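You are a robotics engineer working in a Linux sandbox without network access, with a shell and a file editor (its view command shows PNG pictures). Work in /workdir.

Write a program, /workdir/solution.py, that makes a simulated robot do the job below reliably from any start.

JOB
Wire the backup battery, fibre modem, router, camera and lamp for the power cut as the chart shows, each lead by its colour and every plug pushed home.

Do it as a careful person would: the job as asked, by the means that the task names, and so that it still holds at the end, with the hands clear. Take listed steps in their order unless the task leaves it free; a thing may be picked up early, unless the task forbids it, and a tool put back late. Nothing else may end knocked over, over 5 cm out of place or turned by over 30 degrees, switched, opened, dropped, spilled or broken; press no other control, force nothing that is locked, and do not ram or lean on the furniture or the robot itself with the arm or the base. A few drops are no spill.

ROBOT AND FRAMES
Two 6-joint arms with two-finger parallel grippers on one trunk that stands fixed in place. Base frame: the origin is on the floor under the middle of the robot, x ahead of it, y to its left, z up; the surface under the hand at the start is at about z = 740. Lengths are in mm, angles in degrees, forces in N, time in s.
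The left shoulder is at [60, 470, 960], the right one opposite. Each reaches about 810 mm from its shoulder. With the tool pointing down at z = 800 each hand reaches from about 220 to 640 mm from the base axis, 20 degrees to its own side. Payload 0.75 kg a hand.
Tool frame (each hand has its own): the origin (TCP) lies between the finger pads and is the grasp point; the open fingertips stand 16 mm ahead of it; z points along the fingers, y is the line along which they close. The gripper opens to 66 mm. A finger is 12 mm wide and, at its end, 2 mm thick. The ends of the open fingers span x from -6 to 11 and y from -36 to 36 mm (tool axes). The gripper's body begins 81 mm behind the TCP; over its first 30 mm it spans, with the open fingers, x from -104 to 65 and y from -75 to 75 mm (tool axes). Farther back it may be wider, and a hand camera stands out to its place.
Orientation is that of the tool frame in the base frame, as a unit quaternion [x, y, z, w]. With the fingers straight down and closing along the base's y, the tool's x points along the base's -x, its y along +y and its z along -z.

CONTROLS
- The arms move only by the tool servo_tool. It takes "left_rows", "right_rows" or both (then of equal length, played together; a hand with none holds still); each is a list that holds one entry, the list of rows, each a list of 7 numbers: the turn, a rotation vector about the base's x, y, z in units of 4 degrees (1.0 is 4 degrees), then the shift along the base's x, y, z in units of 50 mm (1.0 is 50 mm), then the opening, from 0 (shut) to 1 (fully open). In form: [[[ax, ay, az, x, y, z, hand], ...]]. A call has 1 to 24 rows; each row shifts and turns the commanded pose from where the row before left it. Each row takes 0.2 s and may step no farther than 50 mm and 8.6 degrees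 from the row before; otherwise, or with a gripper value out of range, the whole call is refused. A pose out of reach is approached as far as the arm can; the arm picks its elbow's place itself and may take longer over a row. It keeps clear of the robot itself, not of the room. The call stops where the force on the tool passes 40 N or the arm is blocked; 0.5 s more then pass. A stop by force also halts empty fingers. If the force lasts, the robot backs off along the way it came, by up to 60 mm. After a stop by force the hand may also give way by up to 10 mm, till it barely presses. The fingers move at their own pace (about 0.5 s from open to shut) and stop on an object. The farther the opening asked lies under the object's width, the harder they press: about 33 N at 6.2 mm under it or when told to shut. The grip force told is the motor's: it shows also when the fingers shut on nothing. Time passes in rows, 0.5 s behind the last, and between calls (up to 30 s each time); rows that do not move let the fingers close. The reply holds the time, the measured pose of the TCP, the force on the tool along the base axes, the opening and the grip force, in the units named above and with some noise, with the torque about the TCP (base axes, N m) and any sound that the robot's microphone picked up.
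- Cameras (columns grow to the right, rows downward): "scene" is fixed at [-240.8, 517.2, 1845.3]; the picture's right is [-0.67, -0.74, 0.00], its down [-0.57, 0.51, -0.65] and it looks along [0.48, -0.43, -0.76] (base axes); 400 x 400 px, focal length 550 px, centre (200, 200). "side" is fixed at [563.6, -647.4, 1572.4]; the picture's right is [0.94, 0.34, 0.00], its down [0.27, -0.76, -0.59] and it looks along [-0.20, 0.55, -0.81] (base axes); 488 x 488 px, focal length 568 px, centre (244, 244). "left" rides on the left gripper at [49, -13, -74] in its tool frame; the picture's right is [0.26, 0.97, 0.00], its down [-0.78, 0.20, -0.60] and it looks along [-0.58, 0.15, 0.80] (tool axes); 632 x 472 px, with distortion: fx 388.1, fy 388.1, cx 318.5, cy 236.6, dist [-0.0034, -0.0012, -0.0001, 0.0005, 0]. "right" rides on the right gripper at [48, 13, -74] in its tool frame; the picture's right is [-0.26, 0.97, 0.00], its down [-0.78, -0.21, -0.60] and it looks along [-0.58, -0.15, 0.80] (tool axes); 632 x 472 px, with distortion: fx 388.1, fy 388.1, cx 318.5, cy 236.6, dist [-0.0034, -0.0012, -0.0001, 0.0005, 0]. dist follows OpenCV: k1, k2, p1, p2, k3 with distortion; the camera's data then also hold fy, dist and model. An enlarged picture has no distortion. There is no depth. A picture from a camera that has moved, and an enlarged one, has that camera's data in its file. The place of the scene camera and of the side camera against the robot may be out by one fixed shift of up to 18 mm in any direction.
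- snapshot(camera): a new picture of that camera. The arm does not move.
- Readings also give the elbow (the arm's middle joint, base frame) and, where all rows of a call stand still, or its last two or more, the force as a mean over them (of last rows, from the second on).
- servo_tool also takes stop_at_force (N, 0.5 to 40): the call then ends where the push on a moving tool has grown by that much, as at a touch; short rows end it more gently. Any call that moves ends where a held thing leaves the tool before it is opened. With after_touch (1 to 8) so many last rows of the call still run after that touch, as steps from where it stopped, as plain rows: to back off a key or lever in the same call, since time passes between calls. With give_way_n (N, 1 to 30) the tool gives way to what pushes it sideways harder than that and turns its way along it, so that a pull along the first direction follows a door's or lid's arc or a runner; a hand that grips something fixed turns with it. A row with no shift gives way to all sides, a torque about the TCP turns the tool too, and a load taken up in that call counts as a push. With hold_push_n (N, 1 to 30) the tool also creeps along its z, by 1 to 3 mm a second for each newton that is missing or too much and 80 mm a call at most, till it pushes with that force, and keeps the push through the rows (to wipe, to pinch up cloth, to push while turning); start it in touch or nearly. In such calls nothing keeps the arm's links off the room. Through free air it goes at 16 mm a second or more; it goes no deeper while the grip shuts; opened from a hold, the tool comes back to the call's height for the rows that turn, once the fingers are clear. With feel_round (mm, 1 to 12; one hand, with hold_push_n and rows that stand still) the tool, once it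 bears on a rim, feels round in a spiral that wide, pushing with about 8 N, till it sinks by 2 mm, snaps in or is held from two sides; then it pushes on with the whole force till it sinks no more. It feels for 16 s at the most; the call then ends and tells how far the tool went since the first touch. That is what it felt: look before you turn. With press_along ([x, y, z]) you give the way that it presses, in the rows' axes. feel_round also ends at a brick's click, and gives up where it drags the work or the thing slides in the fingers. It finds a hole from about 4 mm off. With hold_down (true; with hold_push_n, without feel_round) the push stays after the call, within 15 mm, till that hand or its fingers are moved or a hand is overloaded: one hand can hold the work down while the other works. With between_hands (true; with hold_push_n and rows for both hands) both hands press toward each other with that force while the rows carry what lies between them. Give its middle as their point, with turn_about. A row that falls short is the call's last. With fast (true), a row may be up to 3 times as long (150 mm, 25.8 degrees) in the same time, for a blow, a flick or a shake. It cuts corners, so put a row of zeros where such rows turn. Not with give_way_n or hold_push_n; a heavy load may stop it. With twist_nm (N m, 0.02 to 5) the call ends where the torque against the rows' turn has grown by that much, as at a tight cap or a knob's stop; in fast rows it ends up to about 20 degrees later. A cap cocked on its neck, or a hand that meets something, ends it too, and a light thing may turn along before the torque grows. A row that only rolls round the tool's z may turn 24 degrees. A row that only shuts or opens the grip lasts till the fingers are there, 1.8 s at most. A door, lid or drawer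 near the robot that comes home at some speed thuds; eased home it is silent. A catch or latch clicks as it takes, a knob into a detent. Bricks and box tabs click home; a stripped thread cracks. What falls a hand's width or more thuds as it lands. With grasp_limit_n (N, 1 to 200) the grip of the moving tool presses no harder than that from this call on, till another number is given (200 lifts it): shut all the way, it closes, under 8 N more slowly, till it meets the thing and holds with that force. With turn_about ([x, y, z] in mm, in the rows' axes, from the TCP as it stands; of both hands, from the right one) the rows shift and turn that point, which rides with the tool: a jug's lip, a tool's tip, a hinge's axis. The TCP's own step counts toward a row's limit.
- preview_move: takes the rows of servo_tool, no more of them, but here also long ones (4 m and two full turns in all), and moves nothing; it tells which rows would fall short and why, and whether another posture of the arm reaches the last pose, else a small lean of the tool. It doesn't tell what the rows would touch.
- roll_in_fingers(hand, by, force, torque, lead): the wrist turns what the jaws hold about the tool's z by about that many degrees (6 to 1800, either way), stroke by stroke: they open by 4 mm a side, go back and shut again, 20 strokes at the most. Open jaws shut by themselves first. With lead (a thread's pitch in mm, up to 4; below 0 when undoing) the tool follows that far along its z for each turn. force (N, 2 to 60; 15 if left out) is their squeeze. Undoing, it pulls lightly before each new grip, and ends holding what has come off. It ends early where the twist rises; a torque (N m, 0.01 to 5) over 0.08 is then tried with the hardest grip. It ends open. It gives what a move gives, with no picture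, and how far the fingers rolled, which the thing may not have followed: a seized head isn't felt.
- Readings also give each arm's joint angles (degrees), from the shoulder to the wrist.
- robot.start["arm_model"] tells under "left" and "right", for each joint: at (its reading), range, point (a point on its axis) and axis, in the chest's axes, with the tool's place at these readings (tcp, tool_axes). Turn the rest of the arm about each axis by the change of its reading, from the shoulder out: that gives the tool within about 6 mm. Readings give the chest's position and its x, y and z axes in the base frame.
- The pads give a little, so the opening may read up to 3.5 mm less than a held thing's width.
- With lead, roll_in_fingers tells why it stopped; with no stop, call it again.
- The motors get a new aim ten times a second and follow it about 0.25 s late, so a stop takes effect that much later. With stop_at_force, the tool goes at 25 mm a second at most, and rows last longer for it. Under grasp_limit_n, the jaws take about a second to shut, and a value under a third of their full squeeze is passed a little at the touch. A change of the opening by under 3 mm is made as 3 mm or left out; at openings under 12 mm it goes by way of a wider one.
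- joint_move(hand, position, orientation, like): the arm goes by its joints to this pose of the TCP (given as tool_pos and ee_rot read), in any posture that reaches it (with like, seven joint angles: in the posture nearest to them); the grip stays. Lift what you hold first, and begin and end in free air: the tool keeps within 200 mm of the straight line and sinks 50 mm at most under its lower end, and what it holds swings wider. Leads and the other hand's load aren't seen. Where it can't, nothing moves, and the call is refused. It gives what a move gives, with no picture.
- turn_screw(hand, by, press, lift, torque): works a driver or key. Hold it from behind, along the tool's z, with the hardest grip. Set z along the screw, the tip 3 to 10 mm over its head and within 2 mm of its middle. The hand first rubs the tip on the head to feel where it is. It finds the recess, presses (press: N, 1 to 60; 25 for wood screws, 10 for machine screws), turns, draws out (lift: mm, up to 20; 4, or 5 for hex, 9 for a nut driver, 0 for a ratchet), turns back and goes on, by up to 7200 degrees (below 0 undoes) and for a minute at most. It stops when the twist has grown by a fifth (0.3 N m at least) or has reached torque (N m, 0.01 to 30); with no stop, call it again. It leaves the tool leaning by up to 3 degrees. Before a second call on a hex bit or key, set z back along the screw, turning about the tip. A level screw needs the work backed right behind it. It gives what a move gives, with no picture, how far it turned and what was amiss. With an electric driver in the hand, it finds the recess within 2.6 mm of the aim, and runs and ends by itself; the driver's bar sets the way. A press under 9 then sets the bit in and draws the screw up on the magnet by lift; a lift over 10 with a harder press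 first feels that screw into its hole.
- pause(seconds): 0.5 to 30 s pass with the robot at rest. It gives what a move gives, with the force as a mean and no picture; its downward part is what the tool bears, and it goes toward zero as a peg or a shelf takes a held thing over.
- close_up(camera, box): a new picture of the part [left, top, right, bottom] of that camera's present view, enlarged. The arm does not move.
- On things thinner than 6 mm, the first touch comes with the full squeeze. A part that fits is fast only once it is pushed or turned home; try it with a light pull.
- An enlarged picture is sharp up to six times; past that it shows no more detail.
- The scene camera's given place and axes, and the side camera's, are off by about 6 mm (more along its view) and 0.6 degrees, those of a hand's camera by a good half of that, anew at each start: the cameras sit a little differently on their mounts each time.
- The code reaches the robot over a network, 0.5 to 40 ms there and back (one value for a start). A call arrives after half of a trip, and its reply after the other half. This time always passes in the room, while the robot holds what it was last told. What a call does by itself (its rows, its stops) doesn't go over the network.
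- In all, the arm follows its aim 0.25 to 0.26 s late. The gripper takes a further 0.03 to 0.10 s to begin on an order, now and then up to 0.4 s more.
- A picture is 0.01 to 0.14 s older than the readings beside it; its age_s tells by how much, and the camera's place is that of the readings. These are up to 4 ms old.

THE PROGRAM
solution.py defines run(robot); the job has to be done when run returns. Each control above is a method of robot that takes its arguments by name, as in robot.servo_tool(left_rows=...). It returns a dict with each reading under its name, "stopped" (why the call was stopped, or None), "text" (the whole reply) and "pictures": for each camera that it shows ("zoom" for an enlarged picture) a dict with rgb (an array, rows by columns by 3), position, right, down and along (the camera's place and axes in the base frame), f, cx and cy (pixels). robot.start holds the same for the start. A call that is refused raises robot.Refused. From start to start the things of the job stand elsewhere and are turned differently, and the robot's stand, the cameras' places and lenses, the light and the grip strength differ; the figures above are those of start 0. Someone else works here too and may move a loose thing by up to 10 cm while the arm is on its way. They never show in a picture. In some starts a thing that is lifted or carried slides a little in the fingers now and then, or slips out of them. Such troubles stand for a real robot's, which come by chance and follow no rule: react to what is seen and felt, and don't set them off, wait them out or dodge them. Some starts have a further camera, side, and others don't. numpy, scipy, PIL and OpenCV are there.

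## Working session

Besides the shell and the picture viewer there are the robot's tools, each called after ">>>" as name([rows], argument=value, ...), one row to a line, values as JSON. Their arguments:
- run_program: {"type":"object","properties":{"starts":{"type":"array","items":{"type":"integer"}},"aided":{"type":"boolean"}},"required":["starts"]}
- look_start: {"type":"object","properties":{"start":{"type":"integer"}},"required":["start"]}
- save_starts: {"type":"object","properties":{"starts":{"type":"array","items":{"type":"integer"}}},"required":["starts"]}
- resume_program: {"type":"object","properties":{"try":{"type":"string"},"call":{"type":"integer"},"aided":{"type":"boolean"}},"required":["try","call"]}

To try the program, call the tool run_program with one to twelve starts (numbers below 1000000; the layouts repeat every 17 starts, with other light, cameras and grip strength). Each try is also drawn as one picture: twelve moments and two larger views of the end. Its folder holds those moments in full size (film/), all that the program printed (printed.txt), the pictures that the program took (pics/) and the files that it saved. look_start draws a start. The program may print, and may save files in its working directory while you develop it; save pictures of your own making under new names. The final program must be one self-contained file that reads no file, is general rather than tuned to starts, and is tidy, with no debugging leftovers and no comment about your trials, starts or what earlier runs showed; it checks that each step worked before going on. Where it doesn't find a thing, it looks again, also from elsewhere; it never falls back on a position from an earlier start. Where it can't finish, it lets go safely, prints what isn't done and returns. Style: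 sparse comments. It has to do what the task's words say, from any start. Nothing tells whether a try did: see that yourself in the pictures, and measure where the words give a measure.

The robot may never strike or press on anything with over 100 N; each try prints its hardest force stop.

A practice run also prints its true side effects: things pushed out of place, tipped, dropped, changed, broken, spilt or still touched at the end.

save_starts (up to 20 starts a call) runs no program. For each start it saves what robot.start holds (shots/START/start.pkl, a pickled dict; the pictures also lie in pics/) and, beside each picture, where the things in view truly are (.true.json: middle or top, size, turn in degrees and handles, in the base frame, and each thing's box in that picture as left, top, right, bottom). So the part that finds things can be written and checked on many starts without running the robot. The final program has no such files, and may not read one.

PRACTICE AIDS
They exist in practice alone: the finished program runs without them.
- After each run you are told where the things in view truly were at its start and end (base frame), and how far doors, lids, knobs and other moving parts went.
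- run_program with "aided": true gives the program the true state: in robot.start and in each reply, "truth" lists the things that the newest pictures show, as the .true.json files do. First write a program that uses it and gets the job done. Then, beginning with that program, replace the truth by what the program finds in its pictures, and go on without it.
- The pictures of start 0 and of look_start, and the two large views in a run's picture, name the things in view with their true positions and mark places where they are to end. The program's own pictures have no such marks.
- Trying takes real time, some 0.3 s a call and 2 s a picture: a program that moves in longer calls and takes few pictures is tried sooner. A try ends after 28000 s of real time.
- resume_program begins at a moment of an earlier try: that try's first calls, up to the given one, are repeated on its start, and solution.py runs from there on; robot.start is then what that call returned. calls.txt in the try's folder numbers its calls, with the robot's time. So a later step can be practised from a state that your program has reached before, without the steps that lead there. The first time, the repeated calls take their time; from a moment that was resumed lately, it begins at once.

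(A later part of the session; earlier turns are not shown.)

```bash
cd /workdir && cat src/f_plan.py
```

```text
# back: from the plug's front to the fingertips; rise: their height over its underside; flip: 180 to face the cable
Hold = namedtuple('Hold', 'back pitch roll rise flip play')
Plan = namedtuple('Plan', 'cost arm plug hold socket spot')
FINGERTIP = np.array([3.5, 0, 16])
FIRM_HOLDS = [Hold(back, pitch, roll, .7, 0, play) for back in (12, 9, 16) for pitch in (25, 20, 30, 15, 35, 40, 45)
              for roll in (0, -10, 10, -20, 20) for play in (6, 3)]
LOOSE_HOLDS = [Hold(back, pitch, roll, rise, flip, play) for back, rise in ((12, .7), (5, .7), (18, .7), (12, 4.3), (30, .3), (42, 0))
               for pitch in (10, -10, 30) for roll in (0, -15, 15, -30, 30) for flip in (0, 180) for play in (6, 3)]


def held_width(kind, hold):
    length, width, _ = KINDS[kind].body
    return width if hold.back < length + 3 else 6 if hold.back < length + 14 else 4


def opening_for(kind, hold):
    return held_width(kind, hold) + 2 * hold.play


def grasp_pose(plug, hold):
    """The tool's pose for a hold on a plug that lies on the table."""
    forward, height = plug.pose.R[:, 0], KINDS[plug.kind].body[2]
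    slope = np.degrees(np.arcsin(forward[2])) * (hold.back < 25) * (-1 if hold.flip else 1)
    axes = hand_axes(plug.pose.yaw + hold.flip, hold.pitch + slope, hold.roll)
    above = hold.rise + 5 * abs(axes[2, 0]) + opening_for(plug.kind, hold) / 2 * abs(axes[2, 1])
    return Pose(plug.pose([-hold.back, 0, 0]) + UP * (above - height / 2) - axes @ FINGERTIP, axes)


def nominal_in_hand(kind, hold):
    """A plug's pose in the tool's frame once the fingers have squared it."""
    plug = Plug(1, None, kind, Pose(np.zeros(3), np.eye(3)))
    return grasp_pose(plug, hold._replace(roll=0)).inverse()


def gate_pose(arm, mouth, in_hand):
    """The tool's pose before a socket from which the camera sees its mouth, and the held plug against the bare board."""
    behind, _, above = in_hand.local(arm.mount.p)
    rise = np.clip(75 * (above - 5) / -behind - 26, -5, 20)
    return (mouth @ in_hand.inverse()).shifted(mouth.R @ [-75, -17 * arm.sign, rise])


def backed_off(tool, distance):
    return tool.shifted(-tool.R[:, 2] * distance)


class Planner:
    """Chooses the next plug, the arm and the hold, and where to lay a plug that cannot go straight to its socket."""

    def __init__(self, board, labels, setbacks):
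        self.board, self.labels, self.setbacks, self.known = board, labels, setbacks, {}

    def cells(self, points):
        index = (self.board.pose.local(points)[..., :2] - ZONE[0::2]).round().astype(int)
        inside = ((index >= 0) & (index < self.labels.shape)).all(-1)
        index = np.clip(index, 0, np.array(self.labels.shape) - 1)
        return np.where(inside, self.labels[index[..., 0], index[..., 1]], UNSEEN)

    def patch(self, pose, along, across):
        x, y = np.meshgrid(np.arange(*along), np.r_[np.arange(*across), -np.arange(*across)], indexing='ij')
        return self.cells(pose(np.stack([x, y, 0 * x], -1)))

    def clutter(self, plug, hold):
        """The area of other cables that the fingers would land on or pinch."""
        half, own = held_width(plug.kind, hold) / 2, COLOURS.index(plug.colour)
        along = -hold.back - 6, -hold.back + 7
        middle, beside = self.patch(plug.pose, along, (.5, half + 3)), self.patch(plug.pose, along, (half + 3, half + hold.play + 3.5))
        on_top = self.patch(plug.pose, along, (.5, half - 1))
        area = ((middle >= 0) & (middle != own)).sum() + (beside >= 0).sum()
        if hold.rise > 4:
            area = .15 * area + 2 * ((on_top >= 0) & (on_top != own)).sum()
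        return area + (300 if (on_top == own).mean() < .25 else 0)

    def strain(self, arm, tools, opening, needed=3.):
        """A cost for poses near the arm's limits or near an obstacle; infinite if there is no room."""
        slack = min(arm.slack(tool) for tool in tools)
        room = min(clearance(self.board, tool, opening) for tool in tools) if slack > 0 else 0
        return np.inf if slack <= 0 or room < needed else max(0, 12 - slack) + max(0, 7 - room)

    def plugging_strain(self, arm, socket, hold):
        key = arm.side, socket, hold.back, hold.pitch
            mouth, in_hand = self.board.mouth(socket), nominal_in_hand(socket.kind, hold)
            home = mouth @ in_hand.inverse()
            ways = [home, home.shifted(mouth.R[:, 0] * -30), gate_pose(arm, mouth, in_hand)]
            self.known[key] = self.strain(arm, ways, KINDS[socket.kind].body[1] + 6, 1.5)

    def picking_strain(self, arm, plug, hold):
        tool = grasp_pose(plug, hold)
        return self.strain(arm, [tool, backed_off(tool, 30), backed_off(tool, 30).shifted(UP * 30)], opening_for(plug.kind, hold))

    def penalty(self, socket, arm, hold):
        """A cost for doing again what has failed before."""
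        return sum(10 * ((failed.arm, failed.hold.back) == (arm, hold.back)) + 6 * (failed.hold.pitch == hold.pitch)
                   for failed in self.setbacks if failed.socket == socket)

    def ranked(self, plug, socket, arms, holds, awkwardness):
        """Arms and holds with what they cost before the reach is checked, cheapest first."""
        clutter, options = {}, []
        for arm, hold in itertools.product(arms, holds):
            key = hold.back, hold.rise, hold.play
            if key not in clutter:
                clutter[key] = self.clutter(plug, hold)
            options.append((awkwardness(hold) + clutter[key] / 2 + self.penalty(socket, arm, hold), arm, hold))
        return sorted(options, key=lambda option: option[0])

    def direct(self, plug, socket, arms, limit=45.):
        """A plan to take a plug straight to its socket."""
        def awkwardness(hold):
            return abs(hold.back - 12) + abs(hold.pitch - 25) / 3 + abs(hold.roll) * (1.2 if 'usb' in plug.kind else .5) + 6 - hold.play

        best = Plan(limit, None, plug, None, socket, None)
        for cost, arm, hold in self.ranked(plug, socket, arms, FIRM_HOLDS, awkwardness):
            cost += self.plugging_strain(arm, socket, hold) if cost < best.cost else 0
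            cost += self.picking_strain(arm, plug, hold) if cost < best.cost else 0
            if cost < best.cost:
                best = best._replace(cost=cost, arm=arm, hold=hold)
        return best if best.arm else None

    def spots(self, plug, socket):
        """Free places from which a plug can go straight to its socket, with a cost for each, cheapest first."""
        own, start, mouth = COLOURS.index(plug.colour), self.board.pose.inverse() @ plug.pose, self.board.mouth(socket)
        anchors = [self.board.mouth(other)([-35, 0, 0]) for other in self.board.filled if other.colour == plug.colour]
        places = []
        for x, y, yaw in itertools.product(range(-190, -60, 15), range(-400, 360, 20), range(-90, 91, 30)):
            spot = self.board.pose @ Pose([x, y, KINDS[plug.kind].body[2] / 2], heading(yaw))
            moved = np.hypot(x - start.p[0], y - start.p[1])
            if 25 < moved < 420 and all(np.linalg.norm(spot([-35, 0, 0]) - anchor) < LEAD_LENGTHS[plug.colour] - 50 for anchor in anchors):
                cells = self.patch(spot, (-40, 20, 2), (1, 22, 2))
                turned = abs((yaw - start.yaw + 180) % 360 - 180)
                places.append((((cells >= 0) & (cells != own)).sum() / 3 + (cells == UNSEEN).mean() * 20 + moved / 25 + turned / 15
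                               + np.linalg.norm(spot.p - mouth.p) / 50, spot))
        return sorted(places, key=lambda place: place[0])

    def convenient(self, plug, socket):
        """Whether some arm can pick a plug and plug it in with room to spare, even if it lands a little turned."""
        holds = [hold for hold in FIRM_HOLDS if hold.back == 12 and hold.roll == 0 and hold.play == 6]
        landings = [plug._replace(pose=plug.pose.varied(np.r_[0, 0, 0, 0, 0, yaw])) for yaw in (0, -15, 15)]
        return any(self.plugging_strain(arm, socket, hold) < 12 and all(self.picking_strain(arm, landed, hold) < 8 for landed in landings)
                   for arm in self.board.arms for hold in holds)

    def relay(self, plug, socket, arms):
        """A plan to take a plug by any hold and lay it where it is easy to take."""
        def awkwardness(hold):
            return abs(hold.back - 12) / 3 + abs(hold.pitch - 10) / 8 + abs(hold.roll) / 4 + hold.rise * 2 + hold.flip / 30 + 6 - hold.play

        options = []
        for cost, arm, hold in self.ranked(plug, socket, arms, LOOSE_HOLDS, awkwardness):
            if sum(option[1] is arm for option in options) < 5:
                cost += self.picking_strain(arm, plug, hold)
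                options += [(cost, arm, hold)] if cost < np.inf else []
        best = Plan(np.inf, None, plug, None, socket, None)
        options.sort(key=lambda option: option[0])
        for spot_cost, spot in self.spots(plug, socket) if options else []:
            if spot_cost + options[0][0] > best.cost:
                break
            laid = plug._replace(pose=spot)
            for cost, arm, hold in options:
                cost += spot_cost + (self.picking_strain(arm, laid, hold) if cost + spot_cost < best.cost else 0)
                if cost < best.cost:
                    if not self.convenient(laid, socket):
                        break
                    best = best._replace(cost=cost, arm=arm, hold=hold, spot=spot)
        return best if best.arm else None

    def aside(self, plan):
        """A plan to lay down a held plug that did not get into its socket."""
        return plan._replace(spot=next((spot for _, spot in self.spots(plan.plug, plan.socket)
                                        if self.picking_strain(plan.arm, plan.plug._replace(pose=spot), plan.hold) < 8), plan.plug.pose))

    def regrip(self, plug, socket):
        """A plan to take hold of a plug that stands out of its socket."""
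        options = [Plan(self.plugging_strain(arm, socket, hold) + abs(hold.pitch - 25) / 3 + self.penalty(socket, arm, hold),
                        arm, plug, hold, socket, None)
                   for arm in self.board.arms for hold in FIRM_HOLDS if (hold.back, hold.roll, hold.play) == (12, 0, 6)]
        return min(options, key=lambda plan: plan.cost)

    def pairs(self):
        """The plugs on the table with the sockets that they are meant for."""
        pairs = []
        for colour in COLOURS:
            sockets = [socket for socket in SOCKETS if socket.colour == colour and socket not in self.board.filled]
            plugs = find_plugs(self.labels, colour, self.board)[:len(sockets)] if sockets else []
            if len({socket.kind for socket in sockets}) == 2:
                plugs.sort(key=lambda plug: -(self.patch(plug.pose, (-22, 0), (.5, 10)) == COLOURS.index(colour)).sum())
                sockets = sockets if len(plugs) == 2 else [socket for socket in sockets for plug in plugs if plug.kind == socket.kind]
            elif len(plugs) == len(sockets):
                plugs.sort(key=lambda plug: -plug.pose.p[1])
            else:
                sockets = sockets[::1 if plugs and plugs[0].pose.yaw > 0 else -1]
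            pairs += [(plug._replace(kind=socket.kind), socket) for plug, socket in zip(plugs, sockets)]
        return pairs

    def landing(self, plan):
        """A free place, in the board frame, for the far plug of a lead that hangs from the hand, and its cost."""
        mate, own = mate_of(plan.socket), COLOURS.index(plan.plug.colour)
        way, places = np.sign(place_of(mate) - place_of(plan.socket)), []
        for x, beyond in itertools.product(range(-220, -79, 10), range(-200, 141, 20)):
            spot = Pose([x, place_of(mate) + way * beyond, 5], heading(90 * way))
            laid = self.board.pose @ spot
            if laid.p[1] * plan.arm.sign > -70 and laid.p[0] > 265 and -420 < spot.p[1] < 350:
                near, wide = self.patch(laid, (-24, 25, 2), (1, 18, 2)), self.patch(laid, (-48, 49, 2), (1, 34, 2))
                crowding = sum(((cells >= 0) & (cells != own)).mean() for cells in (near, wide))
                places.append((100 * crowding + abs(x + 160) / 25 + abs(beyond - 50) / 12, spot))
        return min(places, key=lambda place: place[0], default=(50, Pose([-150, place_of(mate), 5], heading(90 * way))))

    def next_plan(self):
        """Finishes a lead before the next, and takes those near the board before loops hang over them."""
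        pairs, options = self.pairs(), []
        for plug, socket in pairs:
            plan = self.direct(plug, socket, self.board.arms)
            depth = np.mean([self.board.pose.local(other.pose.p)[0] for other, _ in pairs if other.colour == plug.colour])
            rank = 3 * sum(failed.socket == socket for failed in self.setbacks) ** 2 + 100 * max(0, .6 - plug.score)
            if mate_of(socket) not in self.board.filled:
                rank += 50 - depth / 2 + (plan.cost + self.landing(plan)[0] if plan else 80) / 2
            options.append((rank, plug, socket, plan))
            print(f'   option {socket.device} {socket.label} {plug.colour} {plug.score:.2f}', self.board.pose.local(plug.pose.p)[:2], round(plug.pose.yaw), round(rank), plan and (round(plan.cost), plan.arm.side, tuple(plan.hold)))  #D
        for _, plug, socket, plan in sorted(options, key=lambda option: option[0]):
            plan = plan or self.relay(plug, socket, self.board.arms)
            if plan:
                return plan
        return None
```

```bash
cd /workdir && cat src/g_job.py
```

```text
SURVEY_SHIFTS = [(0, 0), (45, 65), (-60, -45), (20, -30), (-30, 30)]
PUSH_FORCES = [1.5, 3, 5, 7, 9, *range(12, 35, 2)]
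HOME_GAP_FELT, HOME_GAP_SEEN = 1.5, 2.2
MOST_STEPS = 150


class Job:
    def __init__(self, robot):
        self.robot = robot
        self.arms = [Arm(robot, side) for side in ('left', 'right')]
        self.board, self.active = Board(self.arms), self.arms[1]
        self.labels, self.setbacks, self.unchecked = None, [], []
        self.plan, self.engaged, self.touched, self.fruitless = None, False, False, 0

    def travel(self, arm, goal, margin=12., step=35.):
        """Moves through free air, by a detour up and away from the board if the straight way is not clear."""
        def room(tool):
            return clearance(self.board, tool, max(arm.opening, arm.width), arm.load)

        self.use(arm)
        start = arm.tool()
        margin, lowest = min(margin, room(start) - 2, room(goal) - 2), min(start.p[2], goal.p[2]) - 12
        for back, up in ((0, 0), (40, 10), (0, 50), (80, 30), (50, 90), (-40, 50), (110, 70), (0, 140), (90, 160)):
            aside = self.board.pose.R @ [-back, 0, up]
            detour = [pose.shifted(aside) for pose in (start, goal) if back + up and arm.slack(pose.shifted(aside)) > 0]
            path = arm.route(detour + [goal], step)
            if all(tool.p[2] > lowest and room(tool) > margin for tool in map(arm.tool, path)):
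                return arm.follow(path)
        raise Trouble(f'no clear way for the {arm.side} arm')

    def park(self, arm):
        arm.opening, rest = FULL_OPENING, Pose([300, 350 * arm.sign, NOMINAL_TABLE + 240], hand_axes(0, 0))
        if self.board.pose is None:
            arm.move(rest)
        else:
            self.travel(arm, rest)

    def use(self, arm):
        if self.active is not arm:
            self.park(self.active)
            self.active = arm

    def find_board(self, arm):
        self.use(arm)
        for y, x, pitch in ((150, 270, 15), (80, 270, 15), (220, 270, 15), (120, 330, 15), (20, 250, 12), (150, 230, 5), (-40, 270, 12)):
            arm.move(Pose([x, y * arm.sign, NOMINAL_TABLE + 165], hand_axes(-10 * arm.sign, pitch)))
            view = arm.look()
            if self.board.find(view):
                return view
        raise Trouble(f'the {arm.side} camera does not find the devices')

    def calibration_poses(self, arm, count):
        """Safe poses that look at the sockets, with joint angles as different as can be."""
        random, poses = np.random.default_rng(0), []
        for y, distance, yaw, pitch, roll in random.uniform((-60, 140, -55, -10, -35), (300, 260, 55, 40, 35), (900, 5)):
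            axes = self.board.pose.R @ hand_axes(yaw, pitch, roll)
            pose = arm.aim(self.board.pose([0, y * arm.sign, SOCKET_HEIGHT]), distance, axes, 6)
            sight = self.board.pose.R.T @ pose.R @ arm.mount.R[:, 2]
            if (sight[0] > .6 and sight[2] < -.25 and pose.p[1] * arm.sign > -60 and pose.p[0] > 230 and arm.slack(pose) > 8
                    and pose(hand_points(FULL_OPENING))[:, 2].min() > NOMINAL_TABLE + 50 and clearance(self.board, pose, FULL_OPENING) > 35):
                poses.append(pose)
        angles = np.array([arm.solve(pose) for pose in poses]) * [1.5, 2, 1.5, .7, 1.5, .7]
        chosen = [np.linalg.norm(angles - angles.mean(0), axis=1).argmin()]
        while len(chosen) < count:
            chosen.append(np.linalg.norm(angles[:, None] - angles[chosen], axis=2).min(1).argmax())
        order = [chosen.pop(0)]
        while chosen:
            order.append(chosen.pop(np.linalg.norm(angles[chosen] - angles[order[-1]], axis=1).argmin()))
        return [poses[k] for k in order]

    def calibrate(self, arm):
        views = [self.find_board(arm)]
        for pose in self.calibration_poses(arm, 14):
            self.travel(arm, pose, 25)
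            views.append(arm.look())
            self.board.observe(views[-1], 16)
            self.board.adjust()
        for view in views:
            view.update()
            self.board.observe(view, 4)
        self.board.adjust()
        print('rms', np.sqrt(np.mean(self.board.fit.fun[:-52] ** 2)) * .5, len(self.board.sightings), self.board.state)  #D

    def viewpoint(self, target, distance, arms, yaw=0., pitch=-20.):
        """The arm and pose nearest to a wish from which the camera looks down on a target."""
        options = [(abs(turned) / 10 + abs(raised) / 5 + abs(rolled) / 4 + farther * 30 + 2 * (arm is not self.active), arm,
                    arm.aim(target, distance * (1 + farther), hand_axes(yaw + turned, pitch + raised, rolled)))
                   for turned in (0, -15, 15, -30, 30, -50, 50, -90, 90) for raised in (0, 10, 20, 32) for rolled in (0, -15, 15)
                   for farther in (0, .25) for arm in arms]
        best = np.inf, None, None
        for cost, arm, pose in sorted(options, key=lambda option: option[0]):
            if cost >= best[0]:
                break
            slack = arm.slack(pose)
            if (slack > 2 and cost + max(0, 12 - slack) < best[0] and clearance(self.board, pose, FULL_OPENING) > 12
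                    and pose(hand_points(FULL_OPENING))[:, 2].min() > self.board.pose.p[2] + 55):
                best = cost + max(0, 12 - slack), arm, pose
        return best[1:] if best[1] else None

    def look_from(self, station, points=None):
        """Takes a picture from a viewpoint, enlarged to the points if there are any."""
        if station is None:
            raise Trouble('a place cannot be looked at')
        arm, pose = station
        self.use(arm)
        arm.opening = FULL_OPENING
        self.travel(arm, pose, step=42)
        arm.resync()
        return arm.look() if points is None else arm.zoom(points)

    def survey(self, shift):
        """Maps the table in front of the board."""
        stations = [self.viewpoint(self.board.pose([shift[0] - 125, y + shift[1], 0]), 270, self.arms) for y in range(-410, 401, 135)]
        stations = sorted(filter(None, stations), key=lambda station: abs(station[1].p[1]) if station[0] is self.active else 2000 - abs(station[1].p[1]))
        grid = self.board.pose(zone_grid(0))
        self.labels, nearest = np.full(grid.shape[:2], UNSEEN, np.int8), np.full(grid.shape[:2], np.inf)
        for station in stations:
            view = self.look_from(station)
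            labels, distance = label_table(view, self.board), np.linalg.norm(grid - view.camera.p, axis=-1)
            better = (labels != UNSEEN) & (distance < nearest)
            self.labels[better], nearest[better] = labels[better], distance[better]
        show_map(self)  #D

    def planner(self):
        return Planner(self.board, self.labels, self.setbacks)

    def inspect(self, plan):
        """Looks at a plug from close above, if need be from several sides. Returns the picture and a plan that is based on it."""
        arm, expected = plan.arm, plan.plug
        best, plug = None, expected._replace(score=.33)
        for turned, arms in ((0, [arm]), (70, [arm]), (-70, [arm]), (0, self.arms)):
            station = self.viewpoint(expected.pose([-12, 0, 0]), 160, arms, expected.pose.yaw + plan.hold.flip + turned)
            if station and plug.score < .55:
                view = self.look_from(station, expected.pose(corners((-58, 32, -35, 35, 0, 0))))
                found = find_plugs(label_table(view, self.board, 2.5), plug.colour, self.board)
                for guess in [near for near in found if np.linalg.norm(near.pose.p - expected.pose.p) < 30][:1] + [expected]:
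                    fitted = fit_plug([view], guess._replace(kind=plug.kind), np.array([3, 3, 1.5, 3, 3, 8]), (6, 4, 2.5, 1.5, .8))
                    if fitted.score > plug.score + .05:
                        best, plug = view, fitted
        if best is None:
            raise Trouble(f'the {plug.colour} plug is no longer where it was')
        labels = label_table(best, self.board)
        self.labels = np.where(labels == UNSEEN, self.labels, labels)
        plan = self.planner().direct(plug, plan.socket, [arm], 55) or self.planner().relay(plug, plan.socket, [arm])
        if plan is None:
            raise Trouble(f'there is no room to take the {plug.colour} plug')
        return best, plan

    def close_look(self, arm, plug):
        length = KINDS[plug.kind].body[0]
        return arm.zoom(plug.pose(corners((-length - 14, 12, -13, 13, -10, 10))))

    def close_on(self, plan):
        """Goes down round a plug and shuts. Returns the plug's pose in the tool's frame."""
        arm, plug, tool = plan.arm, plan.plug, grasp_pose(plan.plug, plan.hold)
        self.engaged = self.touched = True
        arm.move(backed_off(tool, 21))
        arm.glide(FINGERTIP, tool(FINGERTIP), tool.R[:, 2], (15, 10, 6, 3.5, 1.5, 0))
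        print('   at grasp', tool.local(arm.tool()(FINGERTIP)) - FINGERTIP, np.degrees(turn_between(tool.R, arm.tool().R)))  #D
        arm.grip(0)
        width = held_width(plug.kind, plan.hold)
        print('   grip', arm.width, width)  #D
        if not max(width - 3.6, 1.2) < arm.width < width + 1.5:
            raise Trouble(f'the fingers did not shut on the {plug.colour} plug alone')
        lying = arm.tool().inverse() @ plug.pose
        forward, across = unit(lying.R[:, 0] * [1, 0, 1]), np.array([0, np.sign(lying.R[1, 1]), 0])
        in_hand = Pose(lying.p * [1, 0, 1], np.transpose([forward, across, np.cross(forward, across)]))
        arm.load = in_hand(corners((0, KINDS[plug.kind].tip[0], -6, 6, -4, 4)))
        return in_hand

    def pick(self, plan, above):
        arm, plug, hold = plan.arm, plan.plug, plan.hold
        arm.opening = opening_for(plug.kind, hold)
        self.travel(arm, backed_off(grasp_pose(plug, hold), 30))
        views = [above] * (above.arm is arm) + [self.close_look(arm, plug)]
        plug = fit_plug(views, plug, np.array([2, 2, 2 if above.arm is arm else .7, 4, 5, 4]))
        if plug.score < .25:
            raise Trouble(f'the {plug.colour} plug is not where it was')
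        in_hand = self.close_on(plan._replace(plug=plug))
        print('   plug at', self.board.pose.local(plug.pose.p), 'in hand', in_hand.p)  #D
        raised = backed_off(arm.tool(), 30)
        arm.move(raised, raised.shifted(UP * 30), step=15)
        return in_hand

    def dangle(self, arm, in_hand, point, yaw, pitch):
        """The tool's pose nearest to a wish for where a held plug's cable starts to hang and how the plug points."""
        changes = itertools.product((0, 30, -30), range(0, 330, 30), (0, -15, 15, -30, 30, -45, 45, -70, 70, -100, 100), (0, -20, 20, -40, 40))
        for dx, dy, turned, raised in sorted(changes, key=lambda change: np.abs(change) @ (1 / np.array([12, 12, 5, 10]))):
            cable = self.board.pose @ Pose(np.add(point, [dx, dy * arm.sign, 0]), heading(yaw + turned, pitch + raised))
            tool = cable @ Pose([50, 0, 0], np.eye(3)) @ in_hand.inverse()
            if arm.slack(tool) > 8 and clearance(self.board, tool, arm.width) > 20:
                print('   dangle', np.round(point), round(yaw), pitch, (dx, dy, turned, raised))  #D
                return tool
        raise Trouble(f'the {arm.side} arm cannot lift the lead clear')

    def draw_out(self, plan, in_hand):
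        """Lifts a lead by its held plug out from under all others, and lays it back on top, on the way to the socket."""
        arm, length = plan.arm, LEAD_LENGTHS[plan.plug.colour] + 20
        start, spot = self.board.pose.inverse() @ plan.plug.pose, self.planner().landing(plan)[1]
        foot, yaw = np.array([min(start.p[0] - 30, -140), start.p[1], 0]), np.clip(start.yaw, -90, 90)
        for height, share, pitch in ((170, .8, 20), (length - 90, .6, 45), (length + 45, .6, 60)):
            arm.move(self.dangle(arm, in_hand, foot + UP * height, yaw * share, pitch), step=20)
        foot, yaw = spot.p * [1, 1, 0], -spot.yaw * 2 / 3
        above = self.dangle(arm, in_hand, foot + UP * (length + 45), yaw, 60)
        arm.move(above, step=15)
        self.robot.pause(seconds=4)
        foot = self.board.pose.local((above @ in_hand)([-50, 0, 0])) * [1, 1, 0]
        way = np.array([-150, place_of(plan.socket) + 60 * np.sign(yaw), 0]) - foot
        for ahead, height, pitch in ((.05, .98, 60), (.43, .76, 35), (.65, .44, 15)):
            point = foot + unit(way) * min(ahead * length, np.linalg.norm(way) + 40) + UP * height * length
            arm.move(self.dangle(arm, in_hand, point, yaw, pitch), step=14)

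    def swing_over(self, plan, in_hand):
        """Carries a lead's second plug toward its socket, as high over the other leads as the cable allows."""
        arm, anchor = plan.arm, self.board.mouth(mate_of(plan.socket))([-35, 0, 0])
        start, gate = arm.tool(), gate_pose(arm, self.board.mouth(plan.socket), in_hand)
        for share in (.1, .5, .9):
            tool = start.toward(gate, share)
            tail = tool(in_hand([-35, 0, 0])) - anchor
            room = np.sqrt(max((LEAD_LENGTHS[plan.plug.colour] - 40) ** 2 - tail[:2] @ tail[:2], 0))
            tool = tool.shifted(UP * max(min(room, 130) - tail[2], 0))
            if arm.slack(tool) > 3 and clearance(self.board, tool, arm.width, arm.load) > 15:
                self.travel(arm, tool, step=25)

    def let_go(self, arm):
        arm.grip(max(arm.opening, arm.width + 14))
        arm.load, self.engaged, tool = np.zeros((0, 3)), False, arm.tool()
        for away in (backed_off(tool, 38), backed_off(tool, 25), tool.shifted(UP * 30)):
            if arm.slack(away) > 0:
                return arm.move(away, step=14)

    def lay_down(self, plan):
        arm, tool = plan.arm, grasp_pose(plan.plug._replace(pose=plan.spot), plan.hold)
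        self.travel(arm, backed_off(tool, 30).shifted(UP * 30), step=25)
        arm.move(backed_off(tool, 21), step=15)
        arm.glide(FINGERTIP, tool(FINGERTIP), tool.R[:, 2], (13, 7, 3, .5))
        self.let_go(arm)

    def free_hand(self):
        """After a failed step, lays down what is carried and takes the fingers clear."""
        arm = self.active
        depth, _, height = self.board.pose.local(arm.tool()(FINGERTIP))
        if self.engaged and len(arm.load) and arm.width > 1.2 and depth < -35 and height > 12:
            try:
                self.lay_down(self.planner().aside(self.plan))
            except Trouble as trouble:
                print(trouble)
        if self.engaged:
            self.let_go(arm)

    def line_up(self, plan, in_hand):
        """Brings a held plug before its socket and measures both. Returns the socket's pose and the plug's in the hand."""
        arm, mouth = plan.arm, self.board.mouth(plan.socket)
        self.travel(arm, gate_pose(arm, mouth, in_hand), step=25)
        held = plan.plug._replace(pose=arm.tool() @ in_hand)
        view = arm.zoom(np.vstack([held.pose(corners((-36, 10, -12, 12, -9, 9))), mouth(corners((0, 0, -14, 14, -10, 12)))]))
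        held = fit_held(view, held)
        print('   held', round(held.score, 2), in_hand.local(view.tool.local(held.pose.p)), np.degrees(turn_between(np.eye(3), in_hand.R.T @ view.tool.R.T @ held.pose.R)))  #D
        in_hand = view.tool.inverse() @ held.pose
        if held.score < .2 or arm.width < 5 or clearance(self.board, mouth @ in_hand.inverse(), arm.width) < -1:
            raise Trouble(f'the {held.colour} plug has slipped')
        place = match_socket(view, plan.socket, mouth, 3)
        print('   socket', None if place is None else mouth.local(place), arm.width)  #D
        return mouth if place is None else Pose(place, mouth.R), in_hand

    def approach(self, plan, mouth, in_hand):
        """Steers a held plug's tip into the socket's mouth. Returns by how much the command leads the joints in free air."""
        arm, length, axis = plan.arm, KINDS[plan.socket.kind].tip[0], mouth.R[:, 0]
        tip, home = in_hand([length, 0, 0]), mouth @ in_hand.inverse()
        for _ in range(3):
            arm.move(home.shifted(-axis * (length + 45)), step=20)
            arm.move(home.shifted(-axis * (length + 22)), step=10)
            error = arm.glide(tip, mouth.p, axis, (15, 10, 7, 4.8, 3.2, 1.7))
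            print('   settled', error, mouth.local(arm.tool()(tip)), np.degrees(turn_between(home.R, arm.tool().R)))  #D
            if error < .9:
                break
        lead = arm.command - arm.q
        arm.glide(tip, mouth.p, axis, (0, -1.5, -3))
        return lead

    def push_home(self, plan, mouth, in_hand, lead):
        """Pushes harder and harder till the plug snaps in, then eases off. Tells whether it went all the way."""
        arm, length, axis = plan.arm, KINDS[plan.socket.kind].tip[0], mouth.R[:, 0]
        tip, home = in_hand([length, 0, 0]), mouth @ in_hand.inverse()

        def gap():
            return -mouth.local(arm.tool()(in_hand.p))[0]

        def press(force, ahead=1., capped=True):
            command = arm.joints_for(home.shifted(axis * (ahead - gap()))) + lead + arm.bend(tip, axis, force, capped)
            arm.send([(arm.command + command) / 2, command, command] if capped else [command, arm.command])
            print('   push', force, mouth.local(arm.tool()(tip)) - [length, 0, 0], np.degrees(turn_between(home.R, arm.tool().R)), arm.force, arm.width)  #D

        on_rim = False
        try:
            for force in PUSH_FORCES:
                press(force)
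                on_rim = force >= 12 and gap() > length - 1.2
                if arm.heard_snap or on_rim or gap() < -3 or np.linalg.norm(arm.force) > 35:
                    break
            if not (arm.heard_snap or on_rim or gap() < HOME_GAP_FELT):
                press(force + 12, capped=False)
        except Trouble as trouble:
            print(trouble)
        snapped = arm.heard_snap
        press(0, 0)
        return snapped or gap() < HOME_GAP_FELT

    def plug_in(self, plan, in_hand):
        for _ in range(2):
            mouth, in_hand = self.line_up(plan, in_hand)
            checkpoint(self, plan=plan, mouth=mouth, in_hand=in_hand)  #D
            self.unchecked += [plan.socket] * (plan.socket not in self.unchecked)
            if self.push_home(plan, mouth, in_hand, self.approach(plan, mouth, in_hand)):
                self.board.filled.add(plan.socket)
                return self.let_go(plan.arm)
            self.draw_back(plan.arm)
        raise Trouble(f'the {plan.plug.colour} plug does not go in')

    def draw_back(self, arm):
        arm.move(arm.tool().shifted(self.board.pose.R[:, 0] * -45), step=6)

    def reseat(self, plug, socket):
        """Takes hold of a plug that is only part way in and pushes it on."""
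        self.plan = plan = self.planner().regrip(plug, socket)
        arm = plan.arm
        self.use(arm)
        self.board.filled.discard(socket)
        arm.opening = opening_for(plug.kind, plan.hold)
        self.travel(arm, backed_off(grasp_pose(plug, plan.hold), 35))
        in_hand = self.close_on(plan)
        if not self.push_home(plan, self.board.mouth(socket), in_hand, arm.sag):
            self.draw_back(arm)
            return self.plug_in(plan, in_hand)
        self.board.filled.add(socket)
        self.unchecked.append(socket)
        self.let_go(arm)

    def plug_at(self, socket):
        """The plug in a socket as seen from above, or None if there is none."""
        mouth = self.board.mouth(socket)
        for yaw, pitch in ((0, -10), (30, 0), (-30, 0)):
            station = self.viewpoint(mouth([-12, 0, 0]), 150, self.arms, yaw, pitch)
            view = self.look_from(station, mouth(corners((-42, 12, -13, 13, -10, 10))))
            plug = fit_plug([view], Plug(0, socket.colour, socket.kind, mouth), np.array([6, .5, .4, 1, 1, 1]), (5, 3, 1.5, .8))
            if plug.score > .35:
                return plug
        return None

    def check(self, socket):
        """Looks whether a socket's plug is home, and pushes it on if it stands out."""
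        plug = self.plug_at(socket)
        print('   gap', plug and -self.board.mouth(socket).local(plug.pose.p)[0], socket.device, socket.label)  #D
        if plug is None:
            self.board.filled.discard(socket)
        elif self.board.mouth(socket).local(plug.pose.p)[0] < -HOME_GAP_SEEN:
            self.reseat(plug, socket)
        else:
            self.board.filled.add(socket)

    def next_plug(self):
        """Maps the table and moves one plug to its socket or to a better place."""
        self.survey(SURVEY_SHIFTS[self.fruitless % len(SURVEY_SHIFTS)])
        checkpoint(self)  #D
        self.fruitless += 1
        self.plan = self.planner().next_plan()
        if self.plan is None:
            raise Trouble('no loose plug can be taken')
        above, self.plan = self.inspect(self.plan)
        print('PLAN', self.robot.calls, self.plan.socket, round(self.plan.cost), self.plan.arm.side, tuple(self.plan.hold), self.plan.spot and self.board.pose.local(self.plan.spot.p))  #D
        in_hand = self.pick(self.plan, above)
        self.fruitless = 0
        if self.plan.spot is not None:
            return self.lay_down(self.plan)
        (self.swing_over if mate_of(self.plan.socket) in self.board.filled else self.draw_out)(self.plan, in_hand)
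        self.plug_in(self.plan, in_hand)

    def wire(self):
        """Works till every plug has been seen at home with nothing touched since, or till no more headway is made."""
        for _ in range(MOST_STEPS):
            complete = len(self.board.filled) == len(SOCKETS)
            if self.touched and (complete or self.fruitless > 2 or any(arm.heard_pop for arm in self.arms)):
                self.unchecked, self.touched = SOCKETS[::self.active.sign], False
                for arm in self.arms:
                    arm.heard_pop = False
            if not self.unchecked and (complete or self.fruitless > 15):
                return
            try:
                self.free_hand()
                self.plan = None
                if self.unchecked:
                    self.check(self.unchecked.pop(0))
                else:
                    self.next_plug()
            except (Trouble, self.robot.Refused) as trouble:
                print('TROUBLE', self.robot.calls, end=' ')  #D
                print(trouble)
                self.setbacks += [self.plan] if self.plan else []

    def finish(self):
        for step in (self.free_hand, lambda: self.park(self.active)):
            try:
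                step()
            except (Trouble, self.robot.Refused) as trouble:
                print(trouble)
        for socket in SOCKETS:
            if socket not in self.board.filled or socket in self.unchecked:
                print(f'not done: the {socket.colour} plug for {socket.device} {socket.label}')


def run(robot):
    job = Job(robot)
    try:
        for arm in job.arms:
            job.calibrate(arm)
    except (Trouble, robot.Refused) as trouble:
        print(f'nothing is wired: {trouble}')
        return
    pickle.dump(dict(state=job.board.state, errors=[a.errors for a in job.arms]), open('cal.pkl', 'wb'))  #D
    job.wire()
    job.finish()
```

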